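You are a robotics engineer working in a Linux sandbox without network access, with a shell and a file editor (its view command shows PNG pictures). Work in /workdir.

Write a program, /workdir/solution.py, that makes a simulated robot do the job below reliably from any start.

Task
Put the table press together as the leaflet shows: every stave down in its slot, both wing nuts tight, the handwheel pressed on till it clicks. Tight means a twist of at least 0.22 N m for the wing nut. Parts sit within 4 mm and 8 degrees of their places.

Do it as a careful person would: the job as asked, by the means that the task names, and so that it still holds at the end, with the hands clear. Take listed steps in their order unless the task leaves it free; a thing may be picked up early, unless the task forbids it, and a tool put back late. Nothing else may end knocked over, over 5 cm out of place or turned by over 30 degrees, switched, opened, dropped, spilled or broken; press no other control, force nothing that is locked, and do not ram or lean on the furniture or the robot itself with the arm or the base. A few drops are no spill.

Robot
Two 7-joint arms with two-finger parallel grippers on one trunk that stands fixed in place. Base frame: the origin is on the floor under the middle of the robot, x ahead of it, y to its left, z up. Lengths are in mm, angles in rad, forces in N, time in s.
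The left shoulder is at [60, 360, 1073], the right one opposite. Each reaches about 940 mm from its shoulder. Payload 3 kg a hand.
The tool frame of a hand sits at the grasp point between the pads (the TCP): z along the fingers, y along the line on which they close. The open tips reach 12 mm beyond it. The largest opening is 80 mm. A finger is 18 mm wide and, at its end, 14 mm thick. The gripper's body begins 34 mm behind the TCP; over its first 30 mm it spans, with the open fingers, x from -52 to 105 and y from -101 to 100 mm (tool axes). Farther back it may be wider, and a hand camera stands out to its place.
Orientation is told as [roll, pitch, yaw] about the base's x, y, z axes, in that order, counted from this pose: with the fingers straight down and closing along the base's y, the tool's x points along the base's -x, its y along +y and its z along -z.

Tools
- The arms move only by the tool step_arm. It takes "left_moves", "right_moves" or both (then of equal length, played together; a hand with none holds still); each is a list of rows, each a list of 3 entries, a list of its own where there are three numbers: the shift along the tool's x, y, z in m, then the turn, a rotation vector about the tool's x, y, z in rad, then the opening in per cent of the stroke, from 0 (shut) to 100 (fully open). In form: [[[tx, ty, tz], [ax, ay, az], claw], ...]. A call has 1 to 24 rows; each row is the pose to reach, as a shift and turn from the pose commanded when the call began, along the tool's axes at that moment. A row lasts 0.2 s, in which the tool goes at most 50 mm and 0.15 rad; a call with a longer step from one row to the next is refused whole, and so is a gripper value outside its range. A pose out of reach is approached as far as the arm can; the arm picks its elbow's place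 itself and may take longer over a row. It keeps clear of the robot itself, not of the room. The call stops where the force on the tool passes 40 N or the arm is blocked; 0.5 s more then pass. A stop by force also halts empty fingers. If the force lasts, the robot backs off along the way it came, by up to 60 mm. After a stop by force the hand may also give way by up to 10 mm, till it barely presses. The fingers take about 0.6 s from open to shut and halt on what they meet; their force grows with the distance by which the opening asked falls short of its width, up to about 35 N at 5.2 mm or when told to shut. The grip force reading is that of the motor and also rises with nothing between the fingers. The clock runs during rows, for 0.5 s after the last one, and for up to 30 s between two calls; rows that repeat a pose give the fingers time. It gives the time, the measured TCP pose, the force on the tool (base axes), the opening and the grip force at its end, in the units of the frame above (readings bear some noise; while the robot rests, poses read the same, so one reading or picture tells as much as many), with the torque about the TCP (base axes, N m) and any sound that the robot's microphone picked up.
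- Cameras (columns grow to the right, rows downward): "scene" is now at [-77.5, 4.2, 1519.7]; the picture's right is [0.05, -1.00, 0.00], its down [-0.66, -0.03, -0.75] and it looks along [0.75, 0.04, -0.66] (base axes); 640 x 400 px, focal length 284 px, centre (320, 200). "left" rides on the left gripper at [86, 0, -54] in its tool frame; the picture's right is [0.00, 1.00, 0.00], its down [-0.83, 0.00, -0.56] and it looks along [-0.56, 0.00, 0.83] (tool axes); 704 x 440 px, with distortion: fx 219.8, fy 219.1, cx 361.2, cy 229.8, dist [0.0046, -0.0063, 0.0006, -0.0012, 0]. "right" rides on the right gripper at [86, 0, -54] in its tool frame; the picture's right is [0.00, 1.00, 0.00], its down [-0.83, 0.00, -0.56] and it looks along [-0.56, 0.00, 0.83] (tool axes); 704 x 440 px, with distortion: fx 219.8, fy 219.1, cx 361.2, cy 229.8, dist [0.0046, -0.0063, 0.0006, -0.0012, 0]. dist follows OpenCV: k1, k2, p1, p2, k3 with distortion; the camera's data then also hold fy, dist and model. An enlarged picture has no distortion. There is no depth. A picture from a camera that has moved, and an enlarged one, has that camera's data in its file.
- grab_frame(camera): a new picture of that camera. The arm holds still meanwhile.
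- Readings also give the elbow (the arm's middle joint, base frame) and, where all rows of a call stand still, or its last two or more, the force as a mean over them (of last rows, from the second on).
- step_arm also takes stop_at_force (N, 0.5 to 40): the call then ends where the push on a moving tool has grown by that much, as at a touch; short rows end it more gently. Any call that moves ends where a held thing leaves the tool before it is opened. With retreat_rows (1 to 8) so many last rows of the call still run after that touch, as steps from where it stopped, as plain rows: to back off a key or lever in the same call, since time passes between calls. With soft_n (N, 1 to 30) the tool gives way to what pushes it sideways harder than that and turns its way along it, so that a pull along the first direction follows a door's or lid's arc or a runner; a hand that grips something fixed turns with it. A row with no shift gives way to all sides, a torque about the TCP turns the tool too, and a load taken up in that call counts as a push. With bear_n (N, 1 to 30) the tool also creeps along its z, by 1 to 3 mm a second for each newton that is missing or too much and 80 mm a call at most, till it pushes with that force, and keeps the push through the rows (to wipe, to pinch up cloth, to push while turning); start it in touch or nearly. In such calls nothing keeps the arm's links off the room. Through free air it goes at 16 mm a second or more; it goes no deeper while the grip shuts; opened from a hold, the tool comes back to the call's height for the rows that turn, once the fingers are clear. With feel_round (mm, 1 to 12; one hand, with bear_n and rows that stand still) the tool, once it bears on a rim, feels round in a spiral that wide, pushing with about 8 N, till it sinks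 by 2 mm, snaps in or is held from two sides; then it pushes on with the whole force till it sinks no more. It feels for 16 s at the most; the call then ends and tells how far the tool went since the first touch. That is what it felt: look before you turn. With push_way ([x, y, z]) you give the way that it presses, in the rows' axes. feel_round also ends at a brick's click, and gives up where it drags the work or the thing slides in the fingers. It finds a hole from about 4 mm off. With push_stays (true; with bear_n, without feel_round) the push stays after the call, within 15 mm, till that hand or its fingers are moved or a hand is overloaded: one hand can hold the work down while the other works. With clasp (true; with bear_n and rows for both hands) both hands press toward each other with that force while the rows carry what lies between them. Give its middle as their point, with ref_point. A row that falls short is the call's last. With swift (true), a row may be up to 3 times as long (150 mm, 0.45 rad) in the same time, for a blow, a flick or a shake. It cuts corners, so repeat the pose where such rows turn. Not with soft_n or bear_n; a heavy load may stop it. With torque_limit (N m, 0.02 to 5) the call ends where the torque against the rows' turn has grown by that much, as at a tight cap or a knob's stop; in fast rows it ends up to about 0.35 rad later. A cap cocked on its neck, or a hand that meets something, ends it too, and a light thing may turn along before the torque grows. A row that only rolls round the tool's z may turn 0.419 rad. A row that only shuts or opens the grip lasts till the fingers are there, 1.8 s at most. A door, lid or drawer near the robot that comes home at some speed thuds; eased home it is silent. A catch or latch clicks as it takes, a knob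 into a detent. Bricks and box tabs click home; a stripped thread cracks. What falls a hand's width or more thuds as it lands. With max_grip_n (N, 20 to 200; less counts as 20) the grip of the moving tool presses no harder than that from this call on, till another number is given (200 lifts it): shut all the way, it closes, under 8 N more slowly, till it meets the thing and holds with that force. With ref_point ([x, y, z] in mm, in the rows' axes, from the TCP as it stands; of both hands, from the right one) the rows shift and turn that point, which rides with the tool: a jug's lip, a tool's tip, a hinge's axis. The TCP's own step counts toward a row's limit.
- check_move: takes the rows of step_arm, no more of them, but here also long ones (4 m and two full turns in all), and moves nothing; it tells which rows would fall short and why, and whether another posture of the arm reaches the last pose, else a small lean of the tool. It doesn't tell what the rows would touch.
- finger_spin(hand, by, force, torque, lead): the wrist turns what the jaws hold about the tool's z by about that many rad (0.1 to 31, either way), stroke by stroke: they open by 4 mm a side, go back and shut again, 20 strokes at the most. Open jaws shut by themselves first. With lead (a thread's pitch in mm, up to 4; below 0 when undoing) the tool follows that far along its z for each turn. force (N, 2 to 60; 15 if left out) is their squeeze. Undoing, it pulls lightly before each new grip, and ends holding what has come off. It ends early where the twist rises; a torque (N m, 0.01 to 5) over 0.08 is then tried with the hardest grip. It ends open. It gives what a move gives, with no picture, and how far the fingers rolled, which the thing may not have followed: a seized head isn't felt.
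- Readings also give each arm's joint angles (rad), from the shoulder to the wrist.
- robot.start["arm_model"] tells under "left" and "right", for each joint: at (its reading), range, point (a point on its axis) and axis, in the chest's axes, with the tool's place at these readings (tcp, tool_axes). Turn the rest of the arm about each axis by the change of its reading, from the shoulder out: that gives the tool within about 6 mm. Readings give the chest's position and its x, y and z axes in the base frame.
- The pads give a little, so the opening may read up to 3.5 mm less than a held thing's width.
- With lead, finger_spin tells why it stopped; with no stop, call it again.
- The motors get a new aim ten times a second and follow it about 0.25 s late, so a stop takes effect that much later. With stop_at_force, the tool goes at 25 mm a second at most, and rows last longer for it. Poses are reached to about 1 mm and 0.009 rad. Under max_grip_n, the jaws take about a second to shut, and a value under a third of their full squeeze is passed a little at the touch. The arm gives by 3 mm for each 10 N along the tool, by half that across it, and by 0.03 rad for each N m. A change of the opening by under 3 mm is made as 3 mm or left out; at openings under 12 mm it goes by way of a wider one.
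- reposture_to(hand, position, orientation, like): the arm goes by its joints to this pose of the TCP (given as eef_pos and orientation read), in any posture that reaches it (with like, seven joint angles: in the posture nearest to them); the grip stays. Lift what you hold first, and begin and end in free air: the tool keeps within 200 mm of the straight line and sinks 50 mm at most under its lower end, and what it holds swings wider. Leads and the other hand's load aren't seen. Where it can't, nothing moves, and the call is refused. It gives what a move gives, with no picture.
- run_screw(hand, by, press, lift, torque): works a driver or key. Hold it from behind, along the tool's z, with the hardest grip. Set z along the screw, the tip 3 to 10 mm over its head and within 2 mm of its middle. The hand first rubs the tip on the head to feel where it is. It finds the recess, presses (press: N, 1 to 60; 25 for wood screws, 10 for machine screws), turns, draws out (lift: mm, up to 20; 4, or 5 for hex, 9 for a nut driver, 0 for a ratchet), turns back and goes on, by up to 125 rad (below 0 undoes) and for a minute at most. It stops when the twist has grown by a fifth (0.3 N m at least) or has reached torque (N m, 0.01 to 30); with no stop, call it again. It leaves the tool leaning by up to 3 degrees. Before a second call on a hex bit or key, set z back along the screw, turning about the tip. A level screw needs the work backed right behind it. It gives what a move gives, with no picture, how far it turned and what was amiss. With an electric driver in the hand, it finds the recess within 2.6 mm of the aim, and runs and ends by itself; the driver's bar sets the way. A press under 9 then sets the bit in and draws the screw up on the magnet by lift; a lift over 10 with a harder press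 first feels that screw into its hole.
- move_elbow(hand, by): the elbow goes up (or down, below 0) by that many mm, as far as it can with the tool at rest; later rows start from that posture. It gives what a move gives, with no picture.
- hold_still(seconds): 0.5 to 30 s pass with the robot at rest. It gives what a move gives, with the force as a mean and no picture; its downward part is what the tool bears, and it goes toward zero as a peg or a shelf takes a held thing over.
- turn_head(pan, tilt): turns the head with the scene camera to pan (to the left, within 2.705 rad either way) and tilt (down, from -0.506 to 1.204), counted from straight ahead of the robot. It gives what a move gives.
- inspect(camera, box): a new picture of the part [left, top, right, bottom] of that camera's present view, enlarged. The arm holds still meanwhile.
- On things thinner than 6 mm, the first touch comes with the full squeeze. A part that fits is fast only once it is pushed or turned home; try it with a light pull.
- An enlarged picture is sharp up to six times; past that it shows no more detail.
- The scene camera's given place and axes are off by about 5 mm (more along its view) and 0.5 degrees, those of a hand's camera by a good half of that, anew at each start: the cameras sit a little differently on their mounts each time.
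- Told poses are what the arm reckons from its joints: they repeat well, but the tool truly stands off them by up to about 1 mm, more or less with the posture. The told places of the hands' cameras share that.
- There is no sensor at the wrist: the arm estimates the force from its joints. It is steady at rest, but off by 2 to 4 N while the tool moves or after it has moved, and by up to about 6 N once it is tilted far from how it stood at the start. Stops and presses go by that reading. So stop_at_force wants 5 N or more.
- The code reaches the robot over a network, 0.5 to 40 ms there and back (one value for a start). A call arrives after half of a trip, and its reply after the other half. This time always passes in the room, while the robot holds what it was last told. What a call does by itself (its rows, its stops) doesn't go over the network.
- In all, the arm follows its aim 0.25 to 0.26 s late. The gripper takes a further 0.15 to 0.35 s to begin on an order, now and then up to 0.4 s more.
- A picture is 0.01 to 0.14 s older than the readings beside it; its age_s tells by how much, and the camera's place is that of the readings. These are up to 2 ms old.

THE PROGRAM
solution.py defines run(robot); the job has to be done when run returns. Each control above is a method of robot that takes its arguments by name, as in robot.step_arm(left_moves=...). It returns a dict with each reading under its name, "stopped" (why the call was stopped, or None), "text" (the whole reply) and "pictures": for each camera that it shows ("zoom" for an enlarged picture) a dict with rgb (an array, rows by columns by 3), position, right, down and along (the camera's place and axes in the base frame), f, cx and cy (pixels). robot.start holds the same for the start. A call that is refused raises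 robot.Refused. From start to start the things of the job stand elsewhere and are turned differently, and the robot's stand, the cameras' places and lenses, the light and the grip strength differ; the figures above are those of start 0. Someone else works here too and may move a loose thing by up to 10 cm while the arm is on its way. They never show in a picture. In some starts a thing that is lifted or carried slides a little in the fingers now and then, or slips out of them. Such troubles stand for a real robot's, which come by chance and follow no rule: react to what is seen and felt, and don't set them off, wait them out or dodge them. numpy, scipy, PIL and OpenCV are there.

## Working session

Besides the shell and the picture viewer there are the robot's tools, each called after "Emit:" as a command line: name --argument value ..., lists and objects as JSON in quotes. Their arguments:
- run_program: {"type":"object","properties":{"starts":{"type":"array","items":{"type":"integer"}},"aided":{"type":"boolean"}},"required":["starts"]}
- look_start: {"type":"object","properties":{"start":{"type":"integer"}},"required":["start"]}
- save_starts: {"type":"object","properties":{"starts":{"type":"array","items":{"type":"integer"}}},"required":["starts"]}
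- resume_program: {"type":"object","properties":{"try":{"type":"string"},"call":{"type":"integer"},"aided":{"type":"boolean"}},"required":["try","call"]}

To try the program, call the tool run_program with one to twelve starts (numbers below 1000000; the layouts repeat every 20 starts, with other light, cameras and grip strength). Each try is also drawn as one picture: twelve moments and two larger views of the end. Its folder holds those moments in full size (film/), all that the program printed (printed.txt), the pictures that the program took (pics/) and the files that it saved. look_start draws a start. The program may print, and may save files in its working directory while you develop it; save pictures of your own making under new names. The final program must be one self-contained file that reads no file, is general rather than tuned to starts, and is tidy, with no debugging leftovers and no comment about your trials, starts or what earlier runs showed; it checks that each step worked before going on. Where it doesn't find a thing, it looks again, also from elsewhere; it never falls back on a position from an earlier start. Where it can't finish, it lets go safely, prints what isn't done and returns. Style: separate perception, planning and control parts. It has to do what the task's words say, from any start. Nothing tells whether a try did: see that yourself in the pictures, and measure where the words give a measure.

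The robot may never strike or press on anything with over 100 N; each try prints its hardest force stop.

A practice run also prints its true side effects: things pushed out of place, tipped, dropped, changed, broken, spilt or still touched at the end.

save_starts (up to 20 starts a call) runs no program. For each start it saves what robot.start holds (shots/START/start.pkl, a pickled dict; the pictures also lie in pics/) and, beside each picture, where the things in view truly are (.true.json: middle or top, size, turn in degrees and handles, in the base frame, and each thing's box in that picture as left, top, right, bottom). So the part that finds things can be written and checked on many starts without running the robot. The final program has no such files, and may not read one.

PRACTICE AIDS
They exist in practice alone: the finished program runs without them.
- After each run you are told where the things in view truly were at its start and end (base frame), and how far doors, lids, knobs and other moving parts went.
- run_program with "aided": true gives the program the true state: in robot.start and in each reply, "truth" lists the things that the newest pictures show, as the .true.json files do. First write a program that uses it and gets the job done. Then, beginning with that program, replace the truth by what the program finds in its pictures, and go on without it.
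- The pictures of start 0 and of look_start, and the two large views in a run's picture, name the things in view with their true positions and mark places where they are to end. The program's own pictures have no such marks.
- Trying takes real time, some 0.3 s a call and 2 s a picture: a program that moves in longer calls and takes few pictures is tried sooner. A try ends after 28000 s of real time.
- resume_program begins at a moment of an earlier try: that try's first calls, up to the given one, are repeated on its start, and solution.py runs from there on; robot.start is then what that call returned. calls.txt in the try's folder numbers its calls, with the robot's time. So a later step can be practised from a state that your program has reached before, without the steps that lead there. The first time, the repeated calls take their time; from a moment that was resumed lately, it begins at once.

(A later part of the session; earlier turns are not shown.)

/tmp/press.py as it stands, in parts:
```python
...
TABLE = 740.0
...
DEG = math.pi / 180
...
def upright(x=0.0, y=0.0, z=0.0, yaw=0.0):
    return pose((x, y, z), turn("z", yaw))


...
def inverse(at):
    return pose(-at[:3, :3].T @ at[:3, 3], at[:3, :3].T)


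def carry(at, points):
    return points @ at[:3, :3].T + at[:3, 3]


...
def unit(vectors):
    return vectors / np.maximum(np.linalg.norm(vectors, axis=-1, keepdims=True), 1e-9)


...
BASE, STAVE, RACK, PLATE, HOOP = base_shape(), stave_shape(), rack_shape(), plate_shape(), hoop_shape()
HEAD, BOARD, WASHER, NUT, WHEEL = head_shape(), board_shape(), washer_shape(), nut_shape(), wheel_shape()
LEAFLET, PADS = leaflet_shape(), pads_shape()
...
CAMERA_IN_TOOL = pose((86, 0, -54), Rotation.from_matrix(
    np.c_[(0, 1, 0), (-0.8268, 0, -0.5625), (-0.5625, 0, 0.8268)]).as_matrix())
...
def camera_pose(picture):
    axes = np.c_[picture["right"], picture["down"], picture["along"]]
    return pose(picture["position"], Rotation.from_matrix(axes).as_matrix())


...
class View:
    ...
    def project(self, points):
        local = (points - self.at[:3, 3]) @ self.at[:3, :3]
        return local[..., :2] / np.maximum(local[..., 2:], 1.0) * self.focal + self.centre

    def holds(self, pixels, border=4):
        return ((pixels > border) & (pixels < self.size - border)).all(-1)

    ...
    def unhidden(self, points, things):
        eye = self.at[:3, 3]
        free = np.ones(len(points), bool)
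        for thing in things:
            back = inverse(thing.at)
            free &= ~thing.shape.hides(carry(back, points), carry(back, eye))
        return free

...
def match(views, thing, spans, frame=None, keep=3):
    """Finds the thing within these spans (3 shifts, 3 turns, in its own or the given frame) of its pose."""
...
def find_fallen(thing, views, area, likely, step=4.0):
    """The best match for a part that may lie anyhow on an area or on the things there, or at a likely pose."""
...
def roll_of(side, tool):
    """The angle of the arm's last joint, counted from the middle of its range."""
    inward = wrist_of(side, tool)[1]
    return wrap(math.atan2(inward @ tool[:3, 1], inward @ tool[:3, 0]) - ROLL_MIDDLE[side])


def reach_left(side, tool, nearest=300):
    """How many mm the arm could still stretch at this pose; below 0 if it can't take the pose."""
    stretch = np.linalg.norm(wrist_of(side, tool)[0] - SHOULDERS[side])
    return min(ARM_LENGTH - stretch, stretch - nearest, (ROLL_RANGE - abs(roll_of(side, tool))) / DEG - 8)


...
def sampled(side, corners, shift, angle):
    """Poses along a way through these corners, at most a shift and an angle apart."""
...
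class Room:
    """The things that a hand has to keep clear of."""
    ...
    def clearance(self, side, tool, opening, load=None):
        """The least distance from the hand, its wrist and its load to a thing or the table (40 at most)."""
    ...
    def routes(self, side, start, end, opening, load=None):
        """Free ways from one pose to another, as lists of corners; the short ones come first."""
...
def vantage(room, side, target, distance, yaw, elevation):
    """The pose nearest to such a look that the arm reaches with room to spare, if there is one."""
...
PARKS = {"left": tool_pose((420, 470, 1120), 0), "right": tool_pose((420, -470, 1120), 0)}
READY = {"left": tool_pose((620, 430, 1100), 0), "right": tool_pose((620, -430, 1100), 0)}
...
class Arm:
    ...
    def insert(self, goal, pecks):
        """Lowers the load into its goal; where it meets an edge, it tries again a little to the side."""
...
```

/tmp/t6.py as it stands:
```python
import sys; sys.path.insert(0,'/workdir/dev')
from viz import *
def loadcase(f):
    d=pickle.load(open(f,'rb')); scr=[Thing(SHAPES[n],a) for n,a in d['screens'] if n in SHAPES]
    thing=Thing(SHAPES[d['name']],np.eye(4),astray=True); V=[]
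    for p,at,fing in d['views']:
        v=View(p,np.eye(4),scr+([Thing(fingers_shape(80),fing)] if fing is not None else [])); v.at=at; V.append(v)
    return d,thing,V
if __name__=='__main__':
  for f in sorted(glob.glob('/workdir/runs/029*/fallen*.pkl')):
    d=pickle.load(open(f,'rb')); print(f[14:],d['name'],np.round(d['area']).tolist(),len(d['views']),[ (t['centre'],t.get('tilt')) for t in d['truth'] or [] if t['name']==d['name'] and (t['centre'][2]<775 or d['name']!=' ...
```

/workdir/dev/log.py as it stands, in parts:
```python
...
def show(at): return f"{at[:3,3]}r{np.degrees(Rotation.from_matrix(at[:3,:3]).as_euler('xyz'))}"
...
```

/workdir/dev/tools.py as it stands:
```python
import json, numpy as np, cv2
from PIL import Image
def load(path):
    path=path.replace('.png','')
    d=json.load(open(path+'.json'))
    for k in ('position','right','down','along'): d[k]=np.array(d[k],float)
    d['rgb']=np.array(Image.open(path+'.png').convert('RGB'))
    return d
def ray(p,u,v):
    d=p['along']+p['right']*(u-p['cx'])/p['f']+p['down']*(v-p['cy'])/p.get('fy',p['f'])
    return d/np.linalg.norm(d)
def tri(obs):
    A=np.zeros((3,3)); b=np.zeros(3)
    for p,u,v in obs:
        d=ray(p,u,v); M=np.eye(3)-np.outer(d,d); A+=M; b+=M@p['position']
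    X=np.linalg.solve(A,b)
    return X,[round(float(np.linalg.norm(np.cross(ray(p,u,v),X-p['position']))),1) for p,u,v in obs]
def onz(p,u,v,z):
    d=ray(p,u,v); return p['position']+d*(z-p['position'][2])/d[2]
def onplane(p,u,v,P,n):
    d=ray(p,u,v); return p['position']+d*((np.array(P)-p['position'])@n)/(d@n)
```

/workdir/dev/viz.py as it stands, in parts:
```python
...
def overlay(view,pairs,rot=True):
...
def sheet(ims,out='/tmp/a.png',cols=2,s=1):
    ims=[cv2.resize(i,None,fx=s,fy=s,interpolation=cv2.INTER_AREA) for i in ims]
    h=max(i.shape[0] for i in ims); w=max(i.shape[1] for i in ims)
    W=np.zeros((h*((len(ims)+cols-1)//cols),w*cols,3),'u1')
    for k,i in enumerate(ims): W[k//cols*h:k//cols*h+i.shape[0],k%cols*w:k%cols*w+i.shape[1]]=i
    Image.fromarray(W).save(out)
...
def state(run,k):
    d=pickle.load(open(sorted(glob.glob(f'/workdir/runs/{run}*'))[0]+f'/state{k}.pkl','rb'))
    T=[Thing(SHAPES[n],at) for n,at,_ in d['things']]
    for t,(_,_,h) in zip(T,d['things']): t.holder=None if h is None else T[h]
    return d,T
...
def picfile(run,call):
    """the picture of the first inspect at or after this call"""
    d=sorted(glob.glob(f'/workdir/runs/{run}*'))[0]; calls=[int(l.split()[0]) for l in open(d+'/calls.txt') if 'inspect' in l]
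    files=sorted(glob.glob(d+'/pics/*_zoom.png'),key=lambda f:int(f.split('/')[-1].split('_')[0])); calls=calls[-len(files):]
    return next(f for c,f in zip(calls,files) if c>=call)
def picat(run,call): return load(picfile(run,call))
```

View /tmp/a.png

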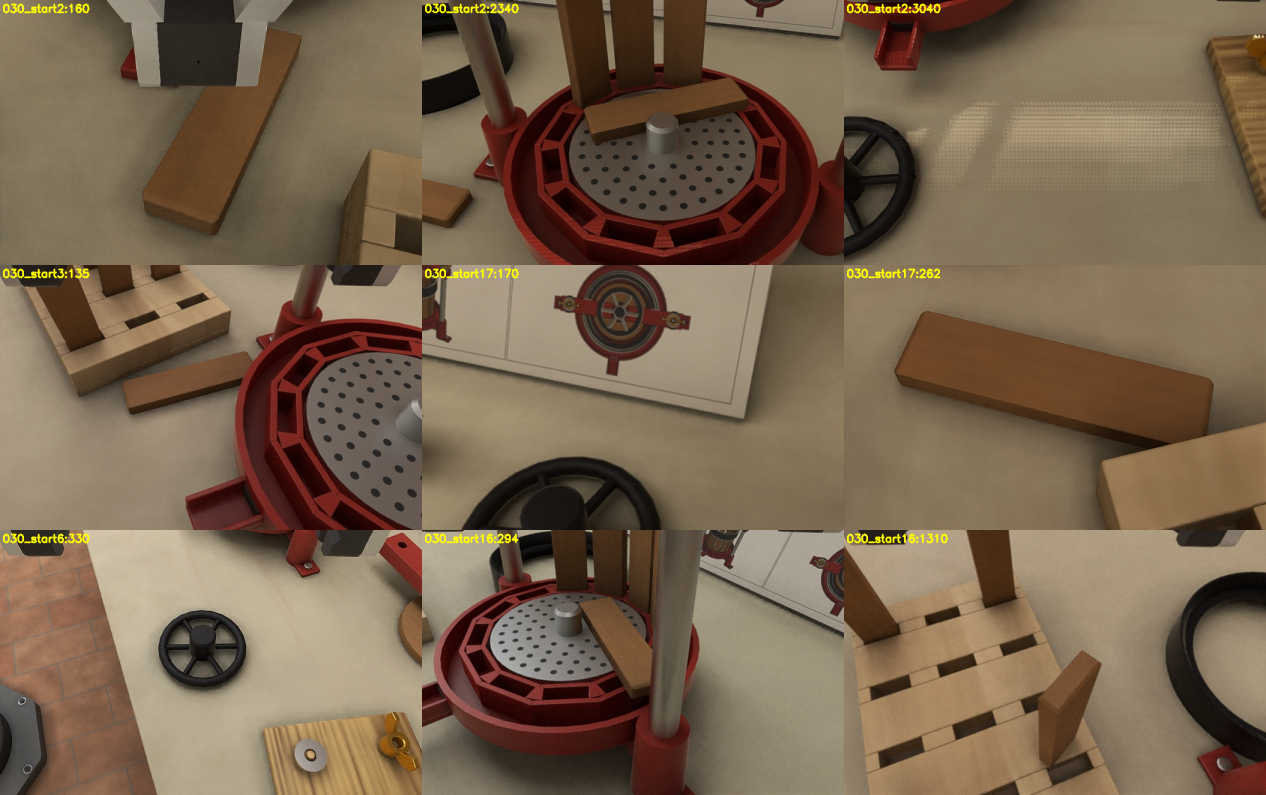

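```bash
cd /workdir; grep -v "reposture\|  see [rbhps]" runs/030_start2/printed.txt | awk -F'[][]' '$2>=150 && $2<=250' | cut -c1-170; sed -n '/^16[2-9] /p' runs/030_start2/calls.txt; grep -v "reposture\|  see [rbhps]" runs/030_start3/printed.txt | awk -F'[][]' '$2>=130 && $2<=680' | grep "plan\|s=0.7.*views=[34] .s\|STOP" | cut -c1-140 | head -24
```

```text
[154]   fallen stave [747.6 145.8 744.5]r[ 90.    0.  172.4] s=0.75 n=136 views=2 12s TRUE-est [-0.2 -1.4 -0.5] {'yaw': -90.0, 'tilt': 90, 'foot_top_z': [740.0, 749.0]}
[154] === 3 the stave at -30 degrees clock=249.4 real=443
[154] plan left stave at [747.6 145.8] h85 tilt 90 lean 0 cost 31 DRAG [747.6 185.8 744.5]r[ 90.    0.  172.4] 106s
[162]   sink True 
[183]   fallen stave [748.5 160.4 744.5]r[ 90.    0.  170.7] s=0.61 n=255 views=4 112s TRUE-est [-0.7 -0.7 -0.5] {'yaw': -99.0, 'tilt': 90, 'foot_top_z': [740.0, 749.0]}
[196]   fallen stave [764.3 258.7 744.5]r[90.   0.  -8.5] s=0.71 n=252 views=4 41s TRUE-est [-0.9 -0.3 -0.5] {'yaw': -99.0, 'tilt': 90, 'foot_top_z': [740.0, 749.0]}
[196] plan left stave at [764.3 258.7] h50 tilt 90 lean 0 cost 32 DRAG [764.3 298.7 744.5]r[90.   0.  -8.5] 154s
[204]   sink True 
[225]   fallen stave [764.4 268.9 744.5]r[90.  0. -7.] s=0.64 n=253 views=4 190s TRUE-est [-0.2 -1.3 -0.5] {'yaw': -14.0, 'tilt': 90, 'foot_top_z': [740.0, 749.0]}
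[238]   fallen stave [751.4 169.7 744.5]r[ 90.    0.  171.4] s=0.73 n=253 views=4 42s TRUE-est [-0.8 -1.2 -0.5] {'yaw': -14.0, 'tilt': 90, 'foot_top_z': [740.0, 749.0]}
[238] plan left stave at [751.4 169.7] h85 tilt 90 lean 0 cost 33 DRAG [731.4 135.1 744.5]r[ 90.    0.  171.4] 163s
[246]   sink True 
162 291.9 s step_arm
163 294.2 s step_arm
164 295.1 s step_arm
165 296.0 s step_arm
166 296.1 s check_move
167 300.2 s step_arm
168 300.2 s inspect
169 300.2 s inspect
[140] plan left stave at [661.5 105.6] h9 tilt 81 lean 0 cost 38 DRAG [581.5 -33.  744.5]r[90.  -0.  88.7] 35s
[189] plan right stave at [645.3  80.6] h55 tilt 97 lean 0 cost 29 DRAG [605.3  80.6 744.5]r[90.   0.  88.2] 20s
[238] plan right stave at [629.2  80.3] h15 tilt 90 lean 0 cost 30 DRAG [589.2  80.3 744.5]r[90.   0.  88.8] 47s
[286] plan right stave at [613.   80.5] h50 tilt 90 lean 0 cost 25 DRAG [573.   80.5 744.5]r[90.  -0.  88.6] 163s
[334] plan right stave at [602.1  81.5] h50 tilt 90 lean 0 cost 24 DRAG [567.5  61.5 744.5]r[90.   0.  88.3] 80s
[382] plan right stave at [579.   67.3] h56 tilt 99 lean 0 cost 26 DRAG [579.   27.3 744.5]r[90.   0.  88.5] 74s
[430] plan left stave at [579.9  55.3] h50 tilt 90 lean 0 cost 28 DRAG [579.9  95.3 744.5]r[90.   0.  87.8] 78s
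[478] plan left stave at [580.6  76.7] h50 tilt 90 lean 0 cost 25 DRAG [580.6  36.7 744.5]r[90.   0.  88.2] 57s
[487] STOP stopped in row 3 (left hand): the force on the tool passed its limit a  F [0.1 0.4 0.3] p [631.9  69.2 761.4] w 0.0
[526] plan left stave at [581.4  75.2] h56 tilt 99 lean 0 cost 27 DRAG [581.4  35.2 744.5]r[90.   0.  88.5] 75s
[574] plan right stave at [582.2  62.5] h50 tilt 90 lean 0 cost 26 DRAG [582.2 -57.5 744.5]r[90.   0.  87.3] 59s
[583] STOP stopped in row 23 (right hand): the force on the tool passed its limit  F [2.3 2.3 1.1] p [629.9 -33.9 752.9] w 0.1
[622] plan left stave at [682.7  11.2] h88 tilt 85 lean 0 cost 11 DRAG [682.7 -28.8 752.5]r[ -4.1 -90.    0. ] 11s
[634] plan right stave at [681.4 -29.1] h88 tilt 45 lean -9 cost 24 RELAY [690.3 160.9 761.9]r[ 9.   0.2 11.1] 3s
[671] plan right stave at [645.2 152. ] h77 tilt 0 lean 27 cost 31 10s
```

```bash
cd /workdir; grep "find press head" runs/030_start8/printed.txt | head -2| cut -c1-150; grep -v "reposture" runs/030_start8/printed.txt | awk '/=== 14/{c++} c==1' | cut -c1-150 | head -32; awk -F'[][]' '$2<50' runs/030_start8/printed.txt | grep "press head" | cut -c1-150;  grep -v "reposture\|  see [rbhps]" runs/030_start6/printed.txt | awk -F'[][]' '($2>=318 && $2<=343) || ($2>=750 && $2<=755) || ($2>=876 && $2<=882)' | cut -c1-330
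```

```text
[5]   find press head [ 985.1 -425.7  740.3]r[-0.1 -0.  32.4] s=0.55 n=170
[535]   find press head [ 952.8 -426.5  740.1]r[-0.1 -0.  30.5] s=0.53 n=170
[730] === 14 the press head clock=1177.6 real=2039
[730] plan right press head at [ 952.8 -426.5] h88 tilt 45 lean 0 cost 14 0s
[737]   see press head d[ 9.8  5.5 -0. ]r[-0.  0.  2.] s=0.50 n=161
[743]   see rack d[1.3 3.3 0.5]r[-0.  -0.  -0.9] s=0.46 n=189
[743]   see board d[-0.1  0.2  0.1]r[-0.  -0.  -0.1] s=0.54 n=441
[743]   see handwheel d[-5.1 -3.9 -0.6]r[ 0.  -0.1 -0.4] s=0.73 n=135
[743]   find press head [ 950.7 -426.   739.9]r[-0.1 -0.  31.5] s=0.53 n=170
[743] plan right press head at [ 950.7 -426. ] h88 tilt 40 lean 0 cost 14 0s
[748]   see press head d[12.5  3.6  0. ]r[-0.   0.   1.1] s=0.54 n=167
[754]   see rack d[1.2 3.8 0.6]r[ 0.  -0.  -1.4] s=0.47 n=189
[754]   see board d[-0.2  0.1  0.2]r[-0.  -0.1  0. ] s=0.53 n=441
[754]   see handwheel d[-5.1 -4.1 -0.6]r[ 0.  -0.1 -0.4] s=0.73 n=135
[754]   find press head [ 949.9 -426.9  740.5]r[-0.1 -0.  31.5] s=0.55 n=170
[754] plan right press head at [ 949.9 -426.9] h88 tilt 40 lean 0 cost 14 0s
[759]   see press head d[13.6  3.   0. ]r[0.  0.  1.2] s=0.49 n=168
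[765]   see rack d[1.3 3.8 0.6]r[ 0.  -0.  -1.4] s=0.47 n=189
[765]   see board d[-0.1  0.   0.2]r[-0.  -0.1 -0.1] s=0.52 n=441
[765]   see handwheel d[-5.2 -4.  -0.6]r[ 0.  -0.1 -0.4] s=0.74 n=135
[765]   find press head [ 949.8 -426.2  740.5]r[-0.1 -0.  31.4] s=0.55 n=170
[765] plan right press head at [ 949.8 -426.2] h88 tilt 40 lean 0 cost 14 0s
[770]   see press head d[13.6  2.9 -0. ]r[-0.   0.   0.3] s=0.39 n=168
[776]   see rack d[1.1 3.6 0.6]r[ 0.1 -0.  -1.5] s=0.44 n=189
[776]   see board d[-0.1  0.1  0.2]r[-0.  -0.1 -0. ] s=0.53 n=441
[776]   see handwheel d[-4.9 -4.2 -0.5]r[ 0.  -0.1 -0.4] s=0.72 n=135
[776]   find press head [ 949.6 -426.6  740.5]r[-0.1 -0.  31.3] s=0.55 n=170
[776] plan right press head at [ 949.6 -426.6] h88 tilt 40 lean 0 cost 14 0s
[781]   see press head d[ 8.4 -2.1 -0. ]r[-0.   0.  -1.7] s=0.30 n=167
[787]   see rack d[1.2 4.2 0.6]r[ 0.  -0.  -0.7] s=0.44 n=189
[787]   see board d[0.5 1.  0.4]r[-0.  -0.2  0.2] s=0.53 n=442
[787]   see handwheel d[-5.1 -4.1 -0.6]r[ 0.  -0.1 -0.4] s=0.74 n=135
[787]   find press head [ 950.5 -427.9  740.6]r[-0.1 -0.  31.4] s=0.59 n=170
[787] plan right press head at [ 950.5 -427.9] h88 tilt 40 lean 0 cost 14 0s
[5]   find press head [ 985.1 -425.7  740.3]r[-0.1 -0.  32.4] s=0.55 n=170
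[22]   see press head d[ 6.2 13.4 -0.1]r[0.  0.  0.8] s=0.89 n=139
[322]   fallen stave [679.7  -5.3 812.2]r[151.8  47.6  67.4] s=0.49 n=228 views=4 46s TRUE-est [ 15.   -5.6 -19.5] {'yaw': 109.0, 'tilt': 111, 'foot_top_z': [739.0, 786.0]}
[322]   find stave [ 613.5 -330.7  744.6]r[ 90.   -0.  165.5] s=0.51 n=66
[335]   fallen stave [ 551.9 -237.8  750.3]r[-130.4   86.  -131.8] s=0.36 n=248 views=4 52s TRUE-est [102.1 189.1  15. ] {'yaw': 109.0, 'tilt': 111, 'foot_top_z': [739.0, 786.0]}
[339] SETBACK the left hand can't get a view
[339] SETBACK the right hand can't get a view
[342]   fallen stave [1039.4   18.5  743.9]r[ 84.6  -4.5 175.5] s=0.52 n=127 views=2 28s TRUE-est [-199.7 -137.1   76.5] {'yaw': -151.0, 'tilt': 0, 'foot_top_z': [775.0, 875.0]}
[342] SETBACK the left hand can't get a view
[342] SETBACK the left hand can't get a view
[342] SETBACK the right hand can't get a view
[343]   fallen stave [1037.9   56.8  745. ]r[33.7  0.8 76.1] s=0.64 n=74 views=1 9s TRUE-est [-220.9 -119.8   38.4] {'yaw': -151.0, 'tilt': 0, 'foot_top_z': [775.0, 875.0]}
[343] === 8 the stave at 120 degrees clock=603.1 real=1178
[343] plan None 11s
[343] SETBACK no arm can bring the stave to its place
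[754]   fallen wing nut [ 614.1 -218.1  748.2]r[  89.3  -16.5 -116.6] s=0.70 n=401 views=4 19s 
[754] === 17 the left wing nut clock=1265.4 real=2243
[754] plan None 27s
[754] SETBACK no arm can bring the wing nut to its place
[879] SETBACK the right hand finds no free way
```

```bash
cd /workdir; awk -F'[][]' '($2>=853 && $2<=890)' runs/030_start6/printed.txt | cut -c1-250; cat > /tmp/t1.py <<'EOF'
import sys; sys.path.insert(0,'/tmp')
from t6 import *
d,T=state('030_start6',18)
for c in (876,879):
    p=picat('030_start6',c); tool=camera_pose(p)@inverse(CAMERA_IN_TOOL); room=Room(T)
    print(c,show(tool),reach_left('right',tool),roll_of('right',tool)/DEG,room.clearance('right',tool,80),[len(list(room.routes('right',tool,e,80))) for e in (READY['right'],PARKS['right'])])
# scene camera residuals
import re
for run in sorted(glob.glob('/workdir/runs/0[23][90]_start*')):
    try: d,T=state(run.split('/')[-1]+'/',0)
    except Exception as e: continue
    F={}
    for l in open(run+'/printed.txt'):
        m=re.match(r'\[\d\]   find (.*?) \[(.*?)\]',l)
        if m: F[m[1]]=np.array(m[2].split(),float)
    told=camera_pose(d['lenses']['scene']); eye=told[:3,3]
    P=[(F[t.shape.name],t.place) for t in T if t.shape.name in F and t.shape is not LEAFLET]
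    seen,true=map(np.array,zip(*P)); seen[:,2]=true[:,2]=TABLE
    cur=carry(told@d['scene']@inverse(told),seen)
    R=Rotation.align_vectors(unit(true-eye),unit(seen-eye))[0]; r=R.apply(seen-eye); new=eye+r*(TABLE-eye[2])/r[:,2:]
    print(run[-11:],np.linalg.norm((cur-true)[:,:2],axis=1).round(),np.linalg.norm((new-true)[:,:2],axis=1).round())
EOF
python3 /tmp/t1.py
```

```text
[853] DROP wing nut [ 737.2 -466.5  980.7]
[854] STOP  thud F [ 0.1 -1.3 -2.1] p [ 742.3 -437.1  995.6] w 30.0
[854] SETBACK the wing nut slipped out of the fingers
[862]   see rack d[-3.3  4.6 -0.5]r[-0.1 -0.1 -0.4] s=0.49 n=189
[862]   see board d[-2.2 -4.  -0.2]r[ 0.  -0.   0.3] s=0.68 n=96
[862]   see handwheel d[-3.4  1.8 -0.4]r[-0.1 -0.   0. ] s=0.82 n=135
[862]   reposture right [-0.4 -0.6  0.1  2.5  0.   1.2 -0.3] -> [-0.2  0.   0.1  2.   0.   1.2 -0.1] 
[875]   fallen wing nut [ 792.6 -441.4  740. ]r[  0.    0.  102.4] s=0.61 n=391 views=4 55s 
[875]   reposture right [-0.4 -0.6  0.1  2.5  0.1  1.2 -0.3] -> [-0.2  0.   0.1  2.   0.   1.2 -0.1] 
[878]   reposture right [-0.2  0.   0.1  2.   0.   1.2 -0.1] -> [-0.2  0.   0.1  2.   0.   1.2 -0.1] 
[879] SETBACK the right hand finds no free way
[885] SETBACK the right hand finds no free way
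[887] SETBACK the right hand finds no free way
[889] SETBACK the right hand finds no free way
876 [ 718.   -441.99  838.94] r[ 179.9    25.64 -179.99] 120.18949088644206 -35.81050911355793 40.0 [52, 52]
879 [ 718.   -441.99  838.94] r[ 179.9    25.64 -179.99] 120.18949088644206 -35.81050911355793 40.0 [52, 52]
```

```bash
cd /workdir; awk -F'[][]' '($2>=889 && $2<=921)' runs/030_start6/printed.txt | grep -v "  see" | cut -c1-250; sed -i "s|d=pickle.load(open(sorted(glob.glob(f'/workdir/runs/{run}\*'))\[0\]+f'/state{k}.pkl','rb'))|d=pickle.load(open(f'/workdir/runs/{run}/state{k}.pkl','rb'))|; s|d=sorted(glob.glob(f'/workdir/runs/{run}\*'))\[0\];|d=f'/workdir/runs/{run}';|" dev/viz.py; sed -i "s|run.split('/')\[-1\]+'/'|run.split('/')[-1]|" /tmp/t1.py; python3 /tmp/t1.py | tail -n +3; sed -n '/^87[5-9] \|^88[0-9] /p' runs/030_start6/calls.txt | tr '\n' ';'
```

```text
[889] SETBACK the right hand finds no free way
[896]   reposture right [-0.7 -0.6  0.3  2.5  0.2  1.2 -0.5] -> [-0.2  0.   0.1  2.  -0.   1.2 -0.1] 
[909]   fallen wing nut [ 792.4 -441.2  740. ]r[  0.    0.  102.6] s=0.62 n=389 views=4 85s 
[909]   reposture right [-0.4 -0.6  0.1  2.5  0.1  1.2 -0.3] -> [-0.2  0.   0.1  2.  -0.   1.2 -0.1] 
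[912]   reposture right [-0.2  0.   0.1  2.  -0.   1.2 -0.1] -> [-0.2  0.   0.1  2.  -0.   1.2 -0.1] 
[913] SETBACK the right hand finds no free way
[919] SETBACK the right hand finds no free way
[919] GAVE UP the right wing nut the right hand finds no free way
[921] === 19 the handwheel clock=1668.9 real=3071
[921] plan right handwheel at [ 633.7 -284. ] h26 tilt 5 lean 0 cost 8 1s
/029_start0 [0. 3. 4. 2. 2. 4. 2.] [0. 2. 3. 2. 2. 4. 1.]
029_start13 [0. 1. 1. 1. 1. 1. 1.] [0. 0. 1. 1. 0. 0. 1.]
029_start14 [0. 2. 4. 1. 1. 1. 4.] [1. 1. 1. 1. 0. 0. 1.]
029_start15 [0. 0. 2. 1. 3. 0. 1.] [1. 1. 1. 0. 2. 1. 1.]
029_start16 [0. 3. 5. 2. 3. 4. 7.] [1. 1. 0. 1. 1. 1. 1.]
029_start17 [0. 1. 2. 2. 1. 2. 1.] [0. 3. 4. 2. 3. 3. 2.]
029_start18 [0. 1. 2. 1. 1. 3. 1.] [1. 1. 1. 1. 1. 0. 2.]
029_start19 [0. 2. 5. 3. 2. 5. 3.] [1. 2. 4. 3. 2. 6. 2.]
030_start16 [0. 3. 4. 3. 3. 5. 7.] [1. 0. 1. 1. 1. 1. 1.]
030_start17 [0. 1. 2. 2. 1. 2. 1.] [0. 3. 4. 2. 3. 3. 2.]
/030_start2 [0. 5. 2. 1. 2. 3. 5.] [0. 1. 1. 1. 2. 2. 1.]
/030_start3 [0. 1. 2. 2. 1. 3. 1.] [0. 1. 2. 2. 1. 2. 1.]
/030_start6 [0. 7. 5. 5. 5. 7. 1.] [3. 3. 5. 3. 3. 6. 2.]
/030_start8 [ 0.  5. 10.  8.  7. 13. 15.] [2. 0. 1. 1. 1. 2. 2.]
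875 1553.3 s inspect;876 1585.1 s reposture_to;877 1585.9 s check_move;878 1586.7 s step_arm;879 1587.4 s reposture_to;880 1588.3 s check_move;881 1591.8 s step_arm;882 1591.8 s inspect;883 1592.0 s check_move;884 1595.2 s step_arm;885 1595.3 s inspect;886 1598.8 s step_arm;887 1599.7 s step_arm;888 1602.8 s step_arm;889 1603.7 s step_arm;
```

```bash
cd /workdir; cat > /tmp/t1.py <<'EOF'
import sys; sys.path.insert(0,'/tmp')
from t6 import *
d,T=state('030_start6',18)
nut=[t for t in T if t.shape is NUT and t.holder is not T[0]][0]; nut.at=upright(792.6,-441.4,740,1.78); room=Room(T)
for c in (882,885):
    p=picat('030_start6',c); tool=camera_pose(p)@inverse(CAMERA_IN_TOOL)
    print(c,show(tool),reach_left('right',tool),roll_of('right',tool)/DEG,room.clearance('right',tool,80),[len(list(room.routes('right',tool,e,80))) for e in (READY['right'],PARKS['right'])])
for yaw in (-70,0,70):
    v=vantage(room,'right',nut.centre,200,yaw*DEG,60*DEG); print(yaw,show(v),reach_left('right',v),roll_of('right',v)/DEG,room.clearance('right',v,80),len(list(room.routes('right',READY['right'],v,80))))
    for p in sampled('right',[READY['right'],v],60,.3): print('   ',show(p),round(reach_left('right',p,240)),round(roll_of('right',p)/DEG)) if yaw else 0
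EOF
python3 /tmp/t1.py
```

```text
882 [ 718.   -441.99  838.94] r[ 179.9    25.64 -179.99] 120.18949088644206 -35.81050911355793 40.0 [52, 52]
885 [ 770.27 -504.    844.82] r[ 179.93   20.55 -110.  ] 88.49495876341155 42.38237776311514 40.0 [42, 42]
-70 [ 786.37 -424.28  860.68] r[-180.     -4.23  110.  ] 47.072477358301846 -108.92752264169816 40.0 32
    [ 653.27 -428.86 1052.14] r[179.3   -0.47 166.  ] 104 -52
    [ 686.55 -427.71 1004.27] r[178.87  -1.26 152.01] 90 -66
    [ 719.82 -426.57  956.41] r[178.81  -2.24 138.02] 75 -81
    [ 753.1  -425.43  908.54] r[179.18  -3.28 124.02] 61 -95
    [ 786.37 -424.28  860.68] r[180.    -4.23 110.  ] 47 -109
0 [ 774.38 -441.4   860.68] r[180.    -4.23 180.  ] 72.88858578966756 -38.6171334061892 40.0 32
70 [ 786.37 -458.52  860.68] r[ 180.     -4.23 -110.  ] 70.85546527043039 31.598627078014488 40.0 32
    [ 653.27 -435.7  1052.14] r[-179.3    -0.47 -166.  ] 132 -24
    [ 686.55 -441.41 1004.27] r[-178.87   -1.26 -152.01] 146 -10
    [ 719.82 -447.11  956.41] r[-178.81   -2.24 -138.02] 133 4
    [ 753.1  -452.81  908.54] r[-179.18   -3.28 -124.02] 104 18
    [ 786.37 -458.52  860.68] r[ 180.     -4.23 -110.  ] 71 32
```

```bash
cd /workdir; cat > /tmp/t1.py <<'EOF'
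import sys; sys.path.insert(0,'/tmp')
from t6 import *
ims=[]
for f in ('030_start6/fallen754','030_start6/fallen322','030_start17/fallen174'):
    d,thing,V=loadcase(f'/workdir/runs/{f}.pkl')
    if 'nut' in d['name']:
        m=find_fallen(thing,V,d['area'],d['likely']); print(show(m.at),m.support); pairs=[(thing,m.at)]
    else: pairs=[]
    ims+=[overlay(v,pairs) for v in V[:3]]
d,thing,V=loadcase(f'/workdir/runs/030_start17/fallen101.pkl') if 0 else loadcase(sorted(glob.glob('/workdir/runs/030_start17/fallen??.pkl')+glob.glob('/workdir/runs/030_start17/fallen10?.pkl'),key=lambda f:int(f.split('fallen')[1][:-4]))[0])
ims[6:]=[overlay(v,[]) for v in V[:3]]; print([t for t in d['truth'] if t['name']=='stave' and t['tilt']>3])
sheet(ims,cols=3,s=0.6)
EOF
python3 /tmp/t1.py
```

```text
[ 614.09 -218.09  748.2 ] r[  89.31  -16.52 -116.57] 0.6984190139417576
[{'name': 'stave', 'centre': [617.0, 318.0, 798.0], 'size': [9.0, 25.0, 100.0], 'yaw': -77.0, 'tilt': 5, 'foot_top_z': [748.0, 848.0]}, {'name': 'stave', 'centre': [629.0, 266.0, 798.0], 'size': [9.0, 25.0, 100.0], 'yaw': -77.0, 'tilt': 5, 'foot_top_z': [748.0, 848.0]}, {'name': 'stave', 'centre': [610.0, 300.0, 815.0], 'size': [9.0, 25.0, 100.0], 'yaw': -81.0, 'tilt': 18, 'foot_top_z': [766.0, 864.0]}]
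```

View /tmp/a.png

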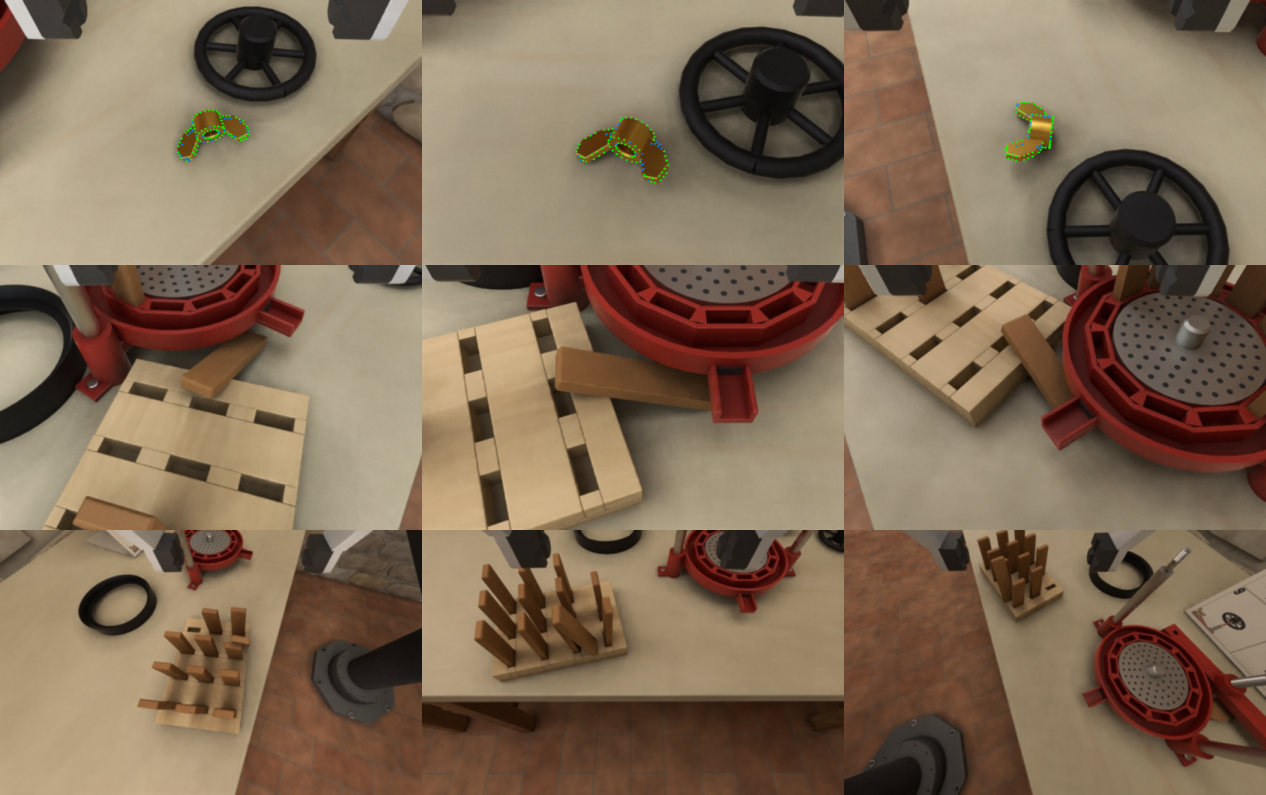

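```bash
cd /workdir; cat > /tmp/t1.py <<'EOF'
import sys; sys.path.insert(0,'/tmp')
from t6 import *
def chroma(c): c=np.log(c+6); return np.stack([c[...,0]-c[...,1],c[...,1]-c[...,2]],-1)
def col(v,P,T,skip):
    P=P[v.holds(v.project(P))]
    if len(P)==0: return None
    P=P[v.unhidden(P,T)]
    if len(P)<5: return None
    u=v.project(P).round().astype(int); c=chroma(v.image[u[:,1],u[:,0]]); return np.r_[np.median(c,0),np.percentile(c[:,0],[10,90])]
for run in sorted(glob.glob('/workdir/runs/0[23][90]_start*')):
    F=sorted(glob.glob(run+'/fallen*.pkl'))
    if not F: continue
    d,thing,V=loadcase(F[0]); 
    for v in V[::3]:
        T=v.screens; S=[t for t in T if t.shape is STAVE]
        P=np.vstack([carry(t.at,np.array(list(product((-7,0,7),(-4.5,4.5),(30,50,70,90))))) for t in S])
        rack=[t for t in T if t.shape is RACK][0]
        R=carry(rack.at,np.array(list(product(range(-60,61,15),range(-90,91,23),[25.]))))
        Tb=np.array(list(product(range(620,900,20),range(-400,400,20),[740.])))
        print(run[-11:],'stave',col(v,P,T,0),'rack',col(v,R,T,0),'table',col(v,Tb,T,0))
EOF
python3 /tmp/t1.py
```

```text
029_start13 stave [0.45 0.51 0.41 0.57] rack None table [0.16 0.24 0.14 0.17]
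029_start13 stave [0.38 0.52 0.36 0.46] rack None table [0.1  0.22 0.09 0.11]
029_start15 stave [0.39 0.53 0.36 0.42] rack None table [0.08 0.22 0.07 0.1 ]
029_start15 stave [0.4  0.56 0.3  0.76] rack None table [0.1  0.25 0.09 0.11]
029_start16 stave [0.41 0.51 0.39 0.44] rack [0.2  0.31 0.19 0.26] table [0.12 0.2  0.11 0.14]
029_start16 stave [0.37 0.49 0.35 0.4 ] rack [0.15 0.27 0.14 0.21] table [0.08 0.18 0.07 0.12]
029_start18 stave [0.33 0.47 0.31 0.44] rack [0.14 0.25 0.12 0.17] table [0.06 0.15 0.05 0.08]
029_start18 stave [0.38 0.46 0.35 0.45] rack [0.19 0.24 0.17 0.21] table [0.11 0.14 0.1  0.13]
029_start19 stave [0.37 0.49 0.25 0.42] rack [0.2  0.32 0.17 0.31] table [0.09 0.21 0.08 0.11]
029_start19 stave [0.38 0.51 0.29 0.41] rack [0.17 0.3  0.15 0.22] table [0.09 0.19 0.07 0.14]
030_start16 stave [0.38 0.45 0.35 0.41] rack [0.2  0.3  0.18 0.27] table [0.12 0.19 0.11 0.15]
030_start16 stave [0.35 0.39 0.13 0.38] rack [0.16 0.28 0.14 0.21] table [0.07 0.17 0.07 0.1 ]
030_start17 stave None rack None table [0.14 0.25 0.13 0.17]
030_start17 stave [0.41 0.59 0.37 0.44] rack [0.22 0.36 0.19 0.35] table [0.12 0.25 0.11 0.18]
/030_start2 stave [0.37 0.53 0.31 0.41] rack [0.2  0.34 0.17 0.24] table [0.1  0.24 0.09 0.13]
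/030_start2 stave [0.41 0.59 0.18 0.45] rack [0.23 0.38 0.19 0.42] table [0.12 0.25 0.11 0.38]
/030_start3 stave [0.41 0.51 0.3  0.45] rack [0.24 0.3  0.22 0.26] table [0.14 0.19 0.13 0.18]
/030_start3 stave [0.41 0.54 0.27 0.43] rack [0.2  0.3  0.18 0.22] table [0.1  0.2  0.1  0.15]
/030_start6 stave [0.33 0.43 0.3  0.35] rack [0.14 0.26 0.13 0.18] table [0.06 0.15 0.05 0.07]
/030_start6 stave [0.36 0.47 0.31 0.39] rack [0.16 0.26 0.15 0.34] table [0.08 0.15 0.07 0.15]
/030_start8 stave None rack None table [ 0.    0.13 -0.01  0.02]
/030_start8 stave None rack None table [0.05 0.13 0.04 0.06]
```

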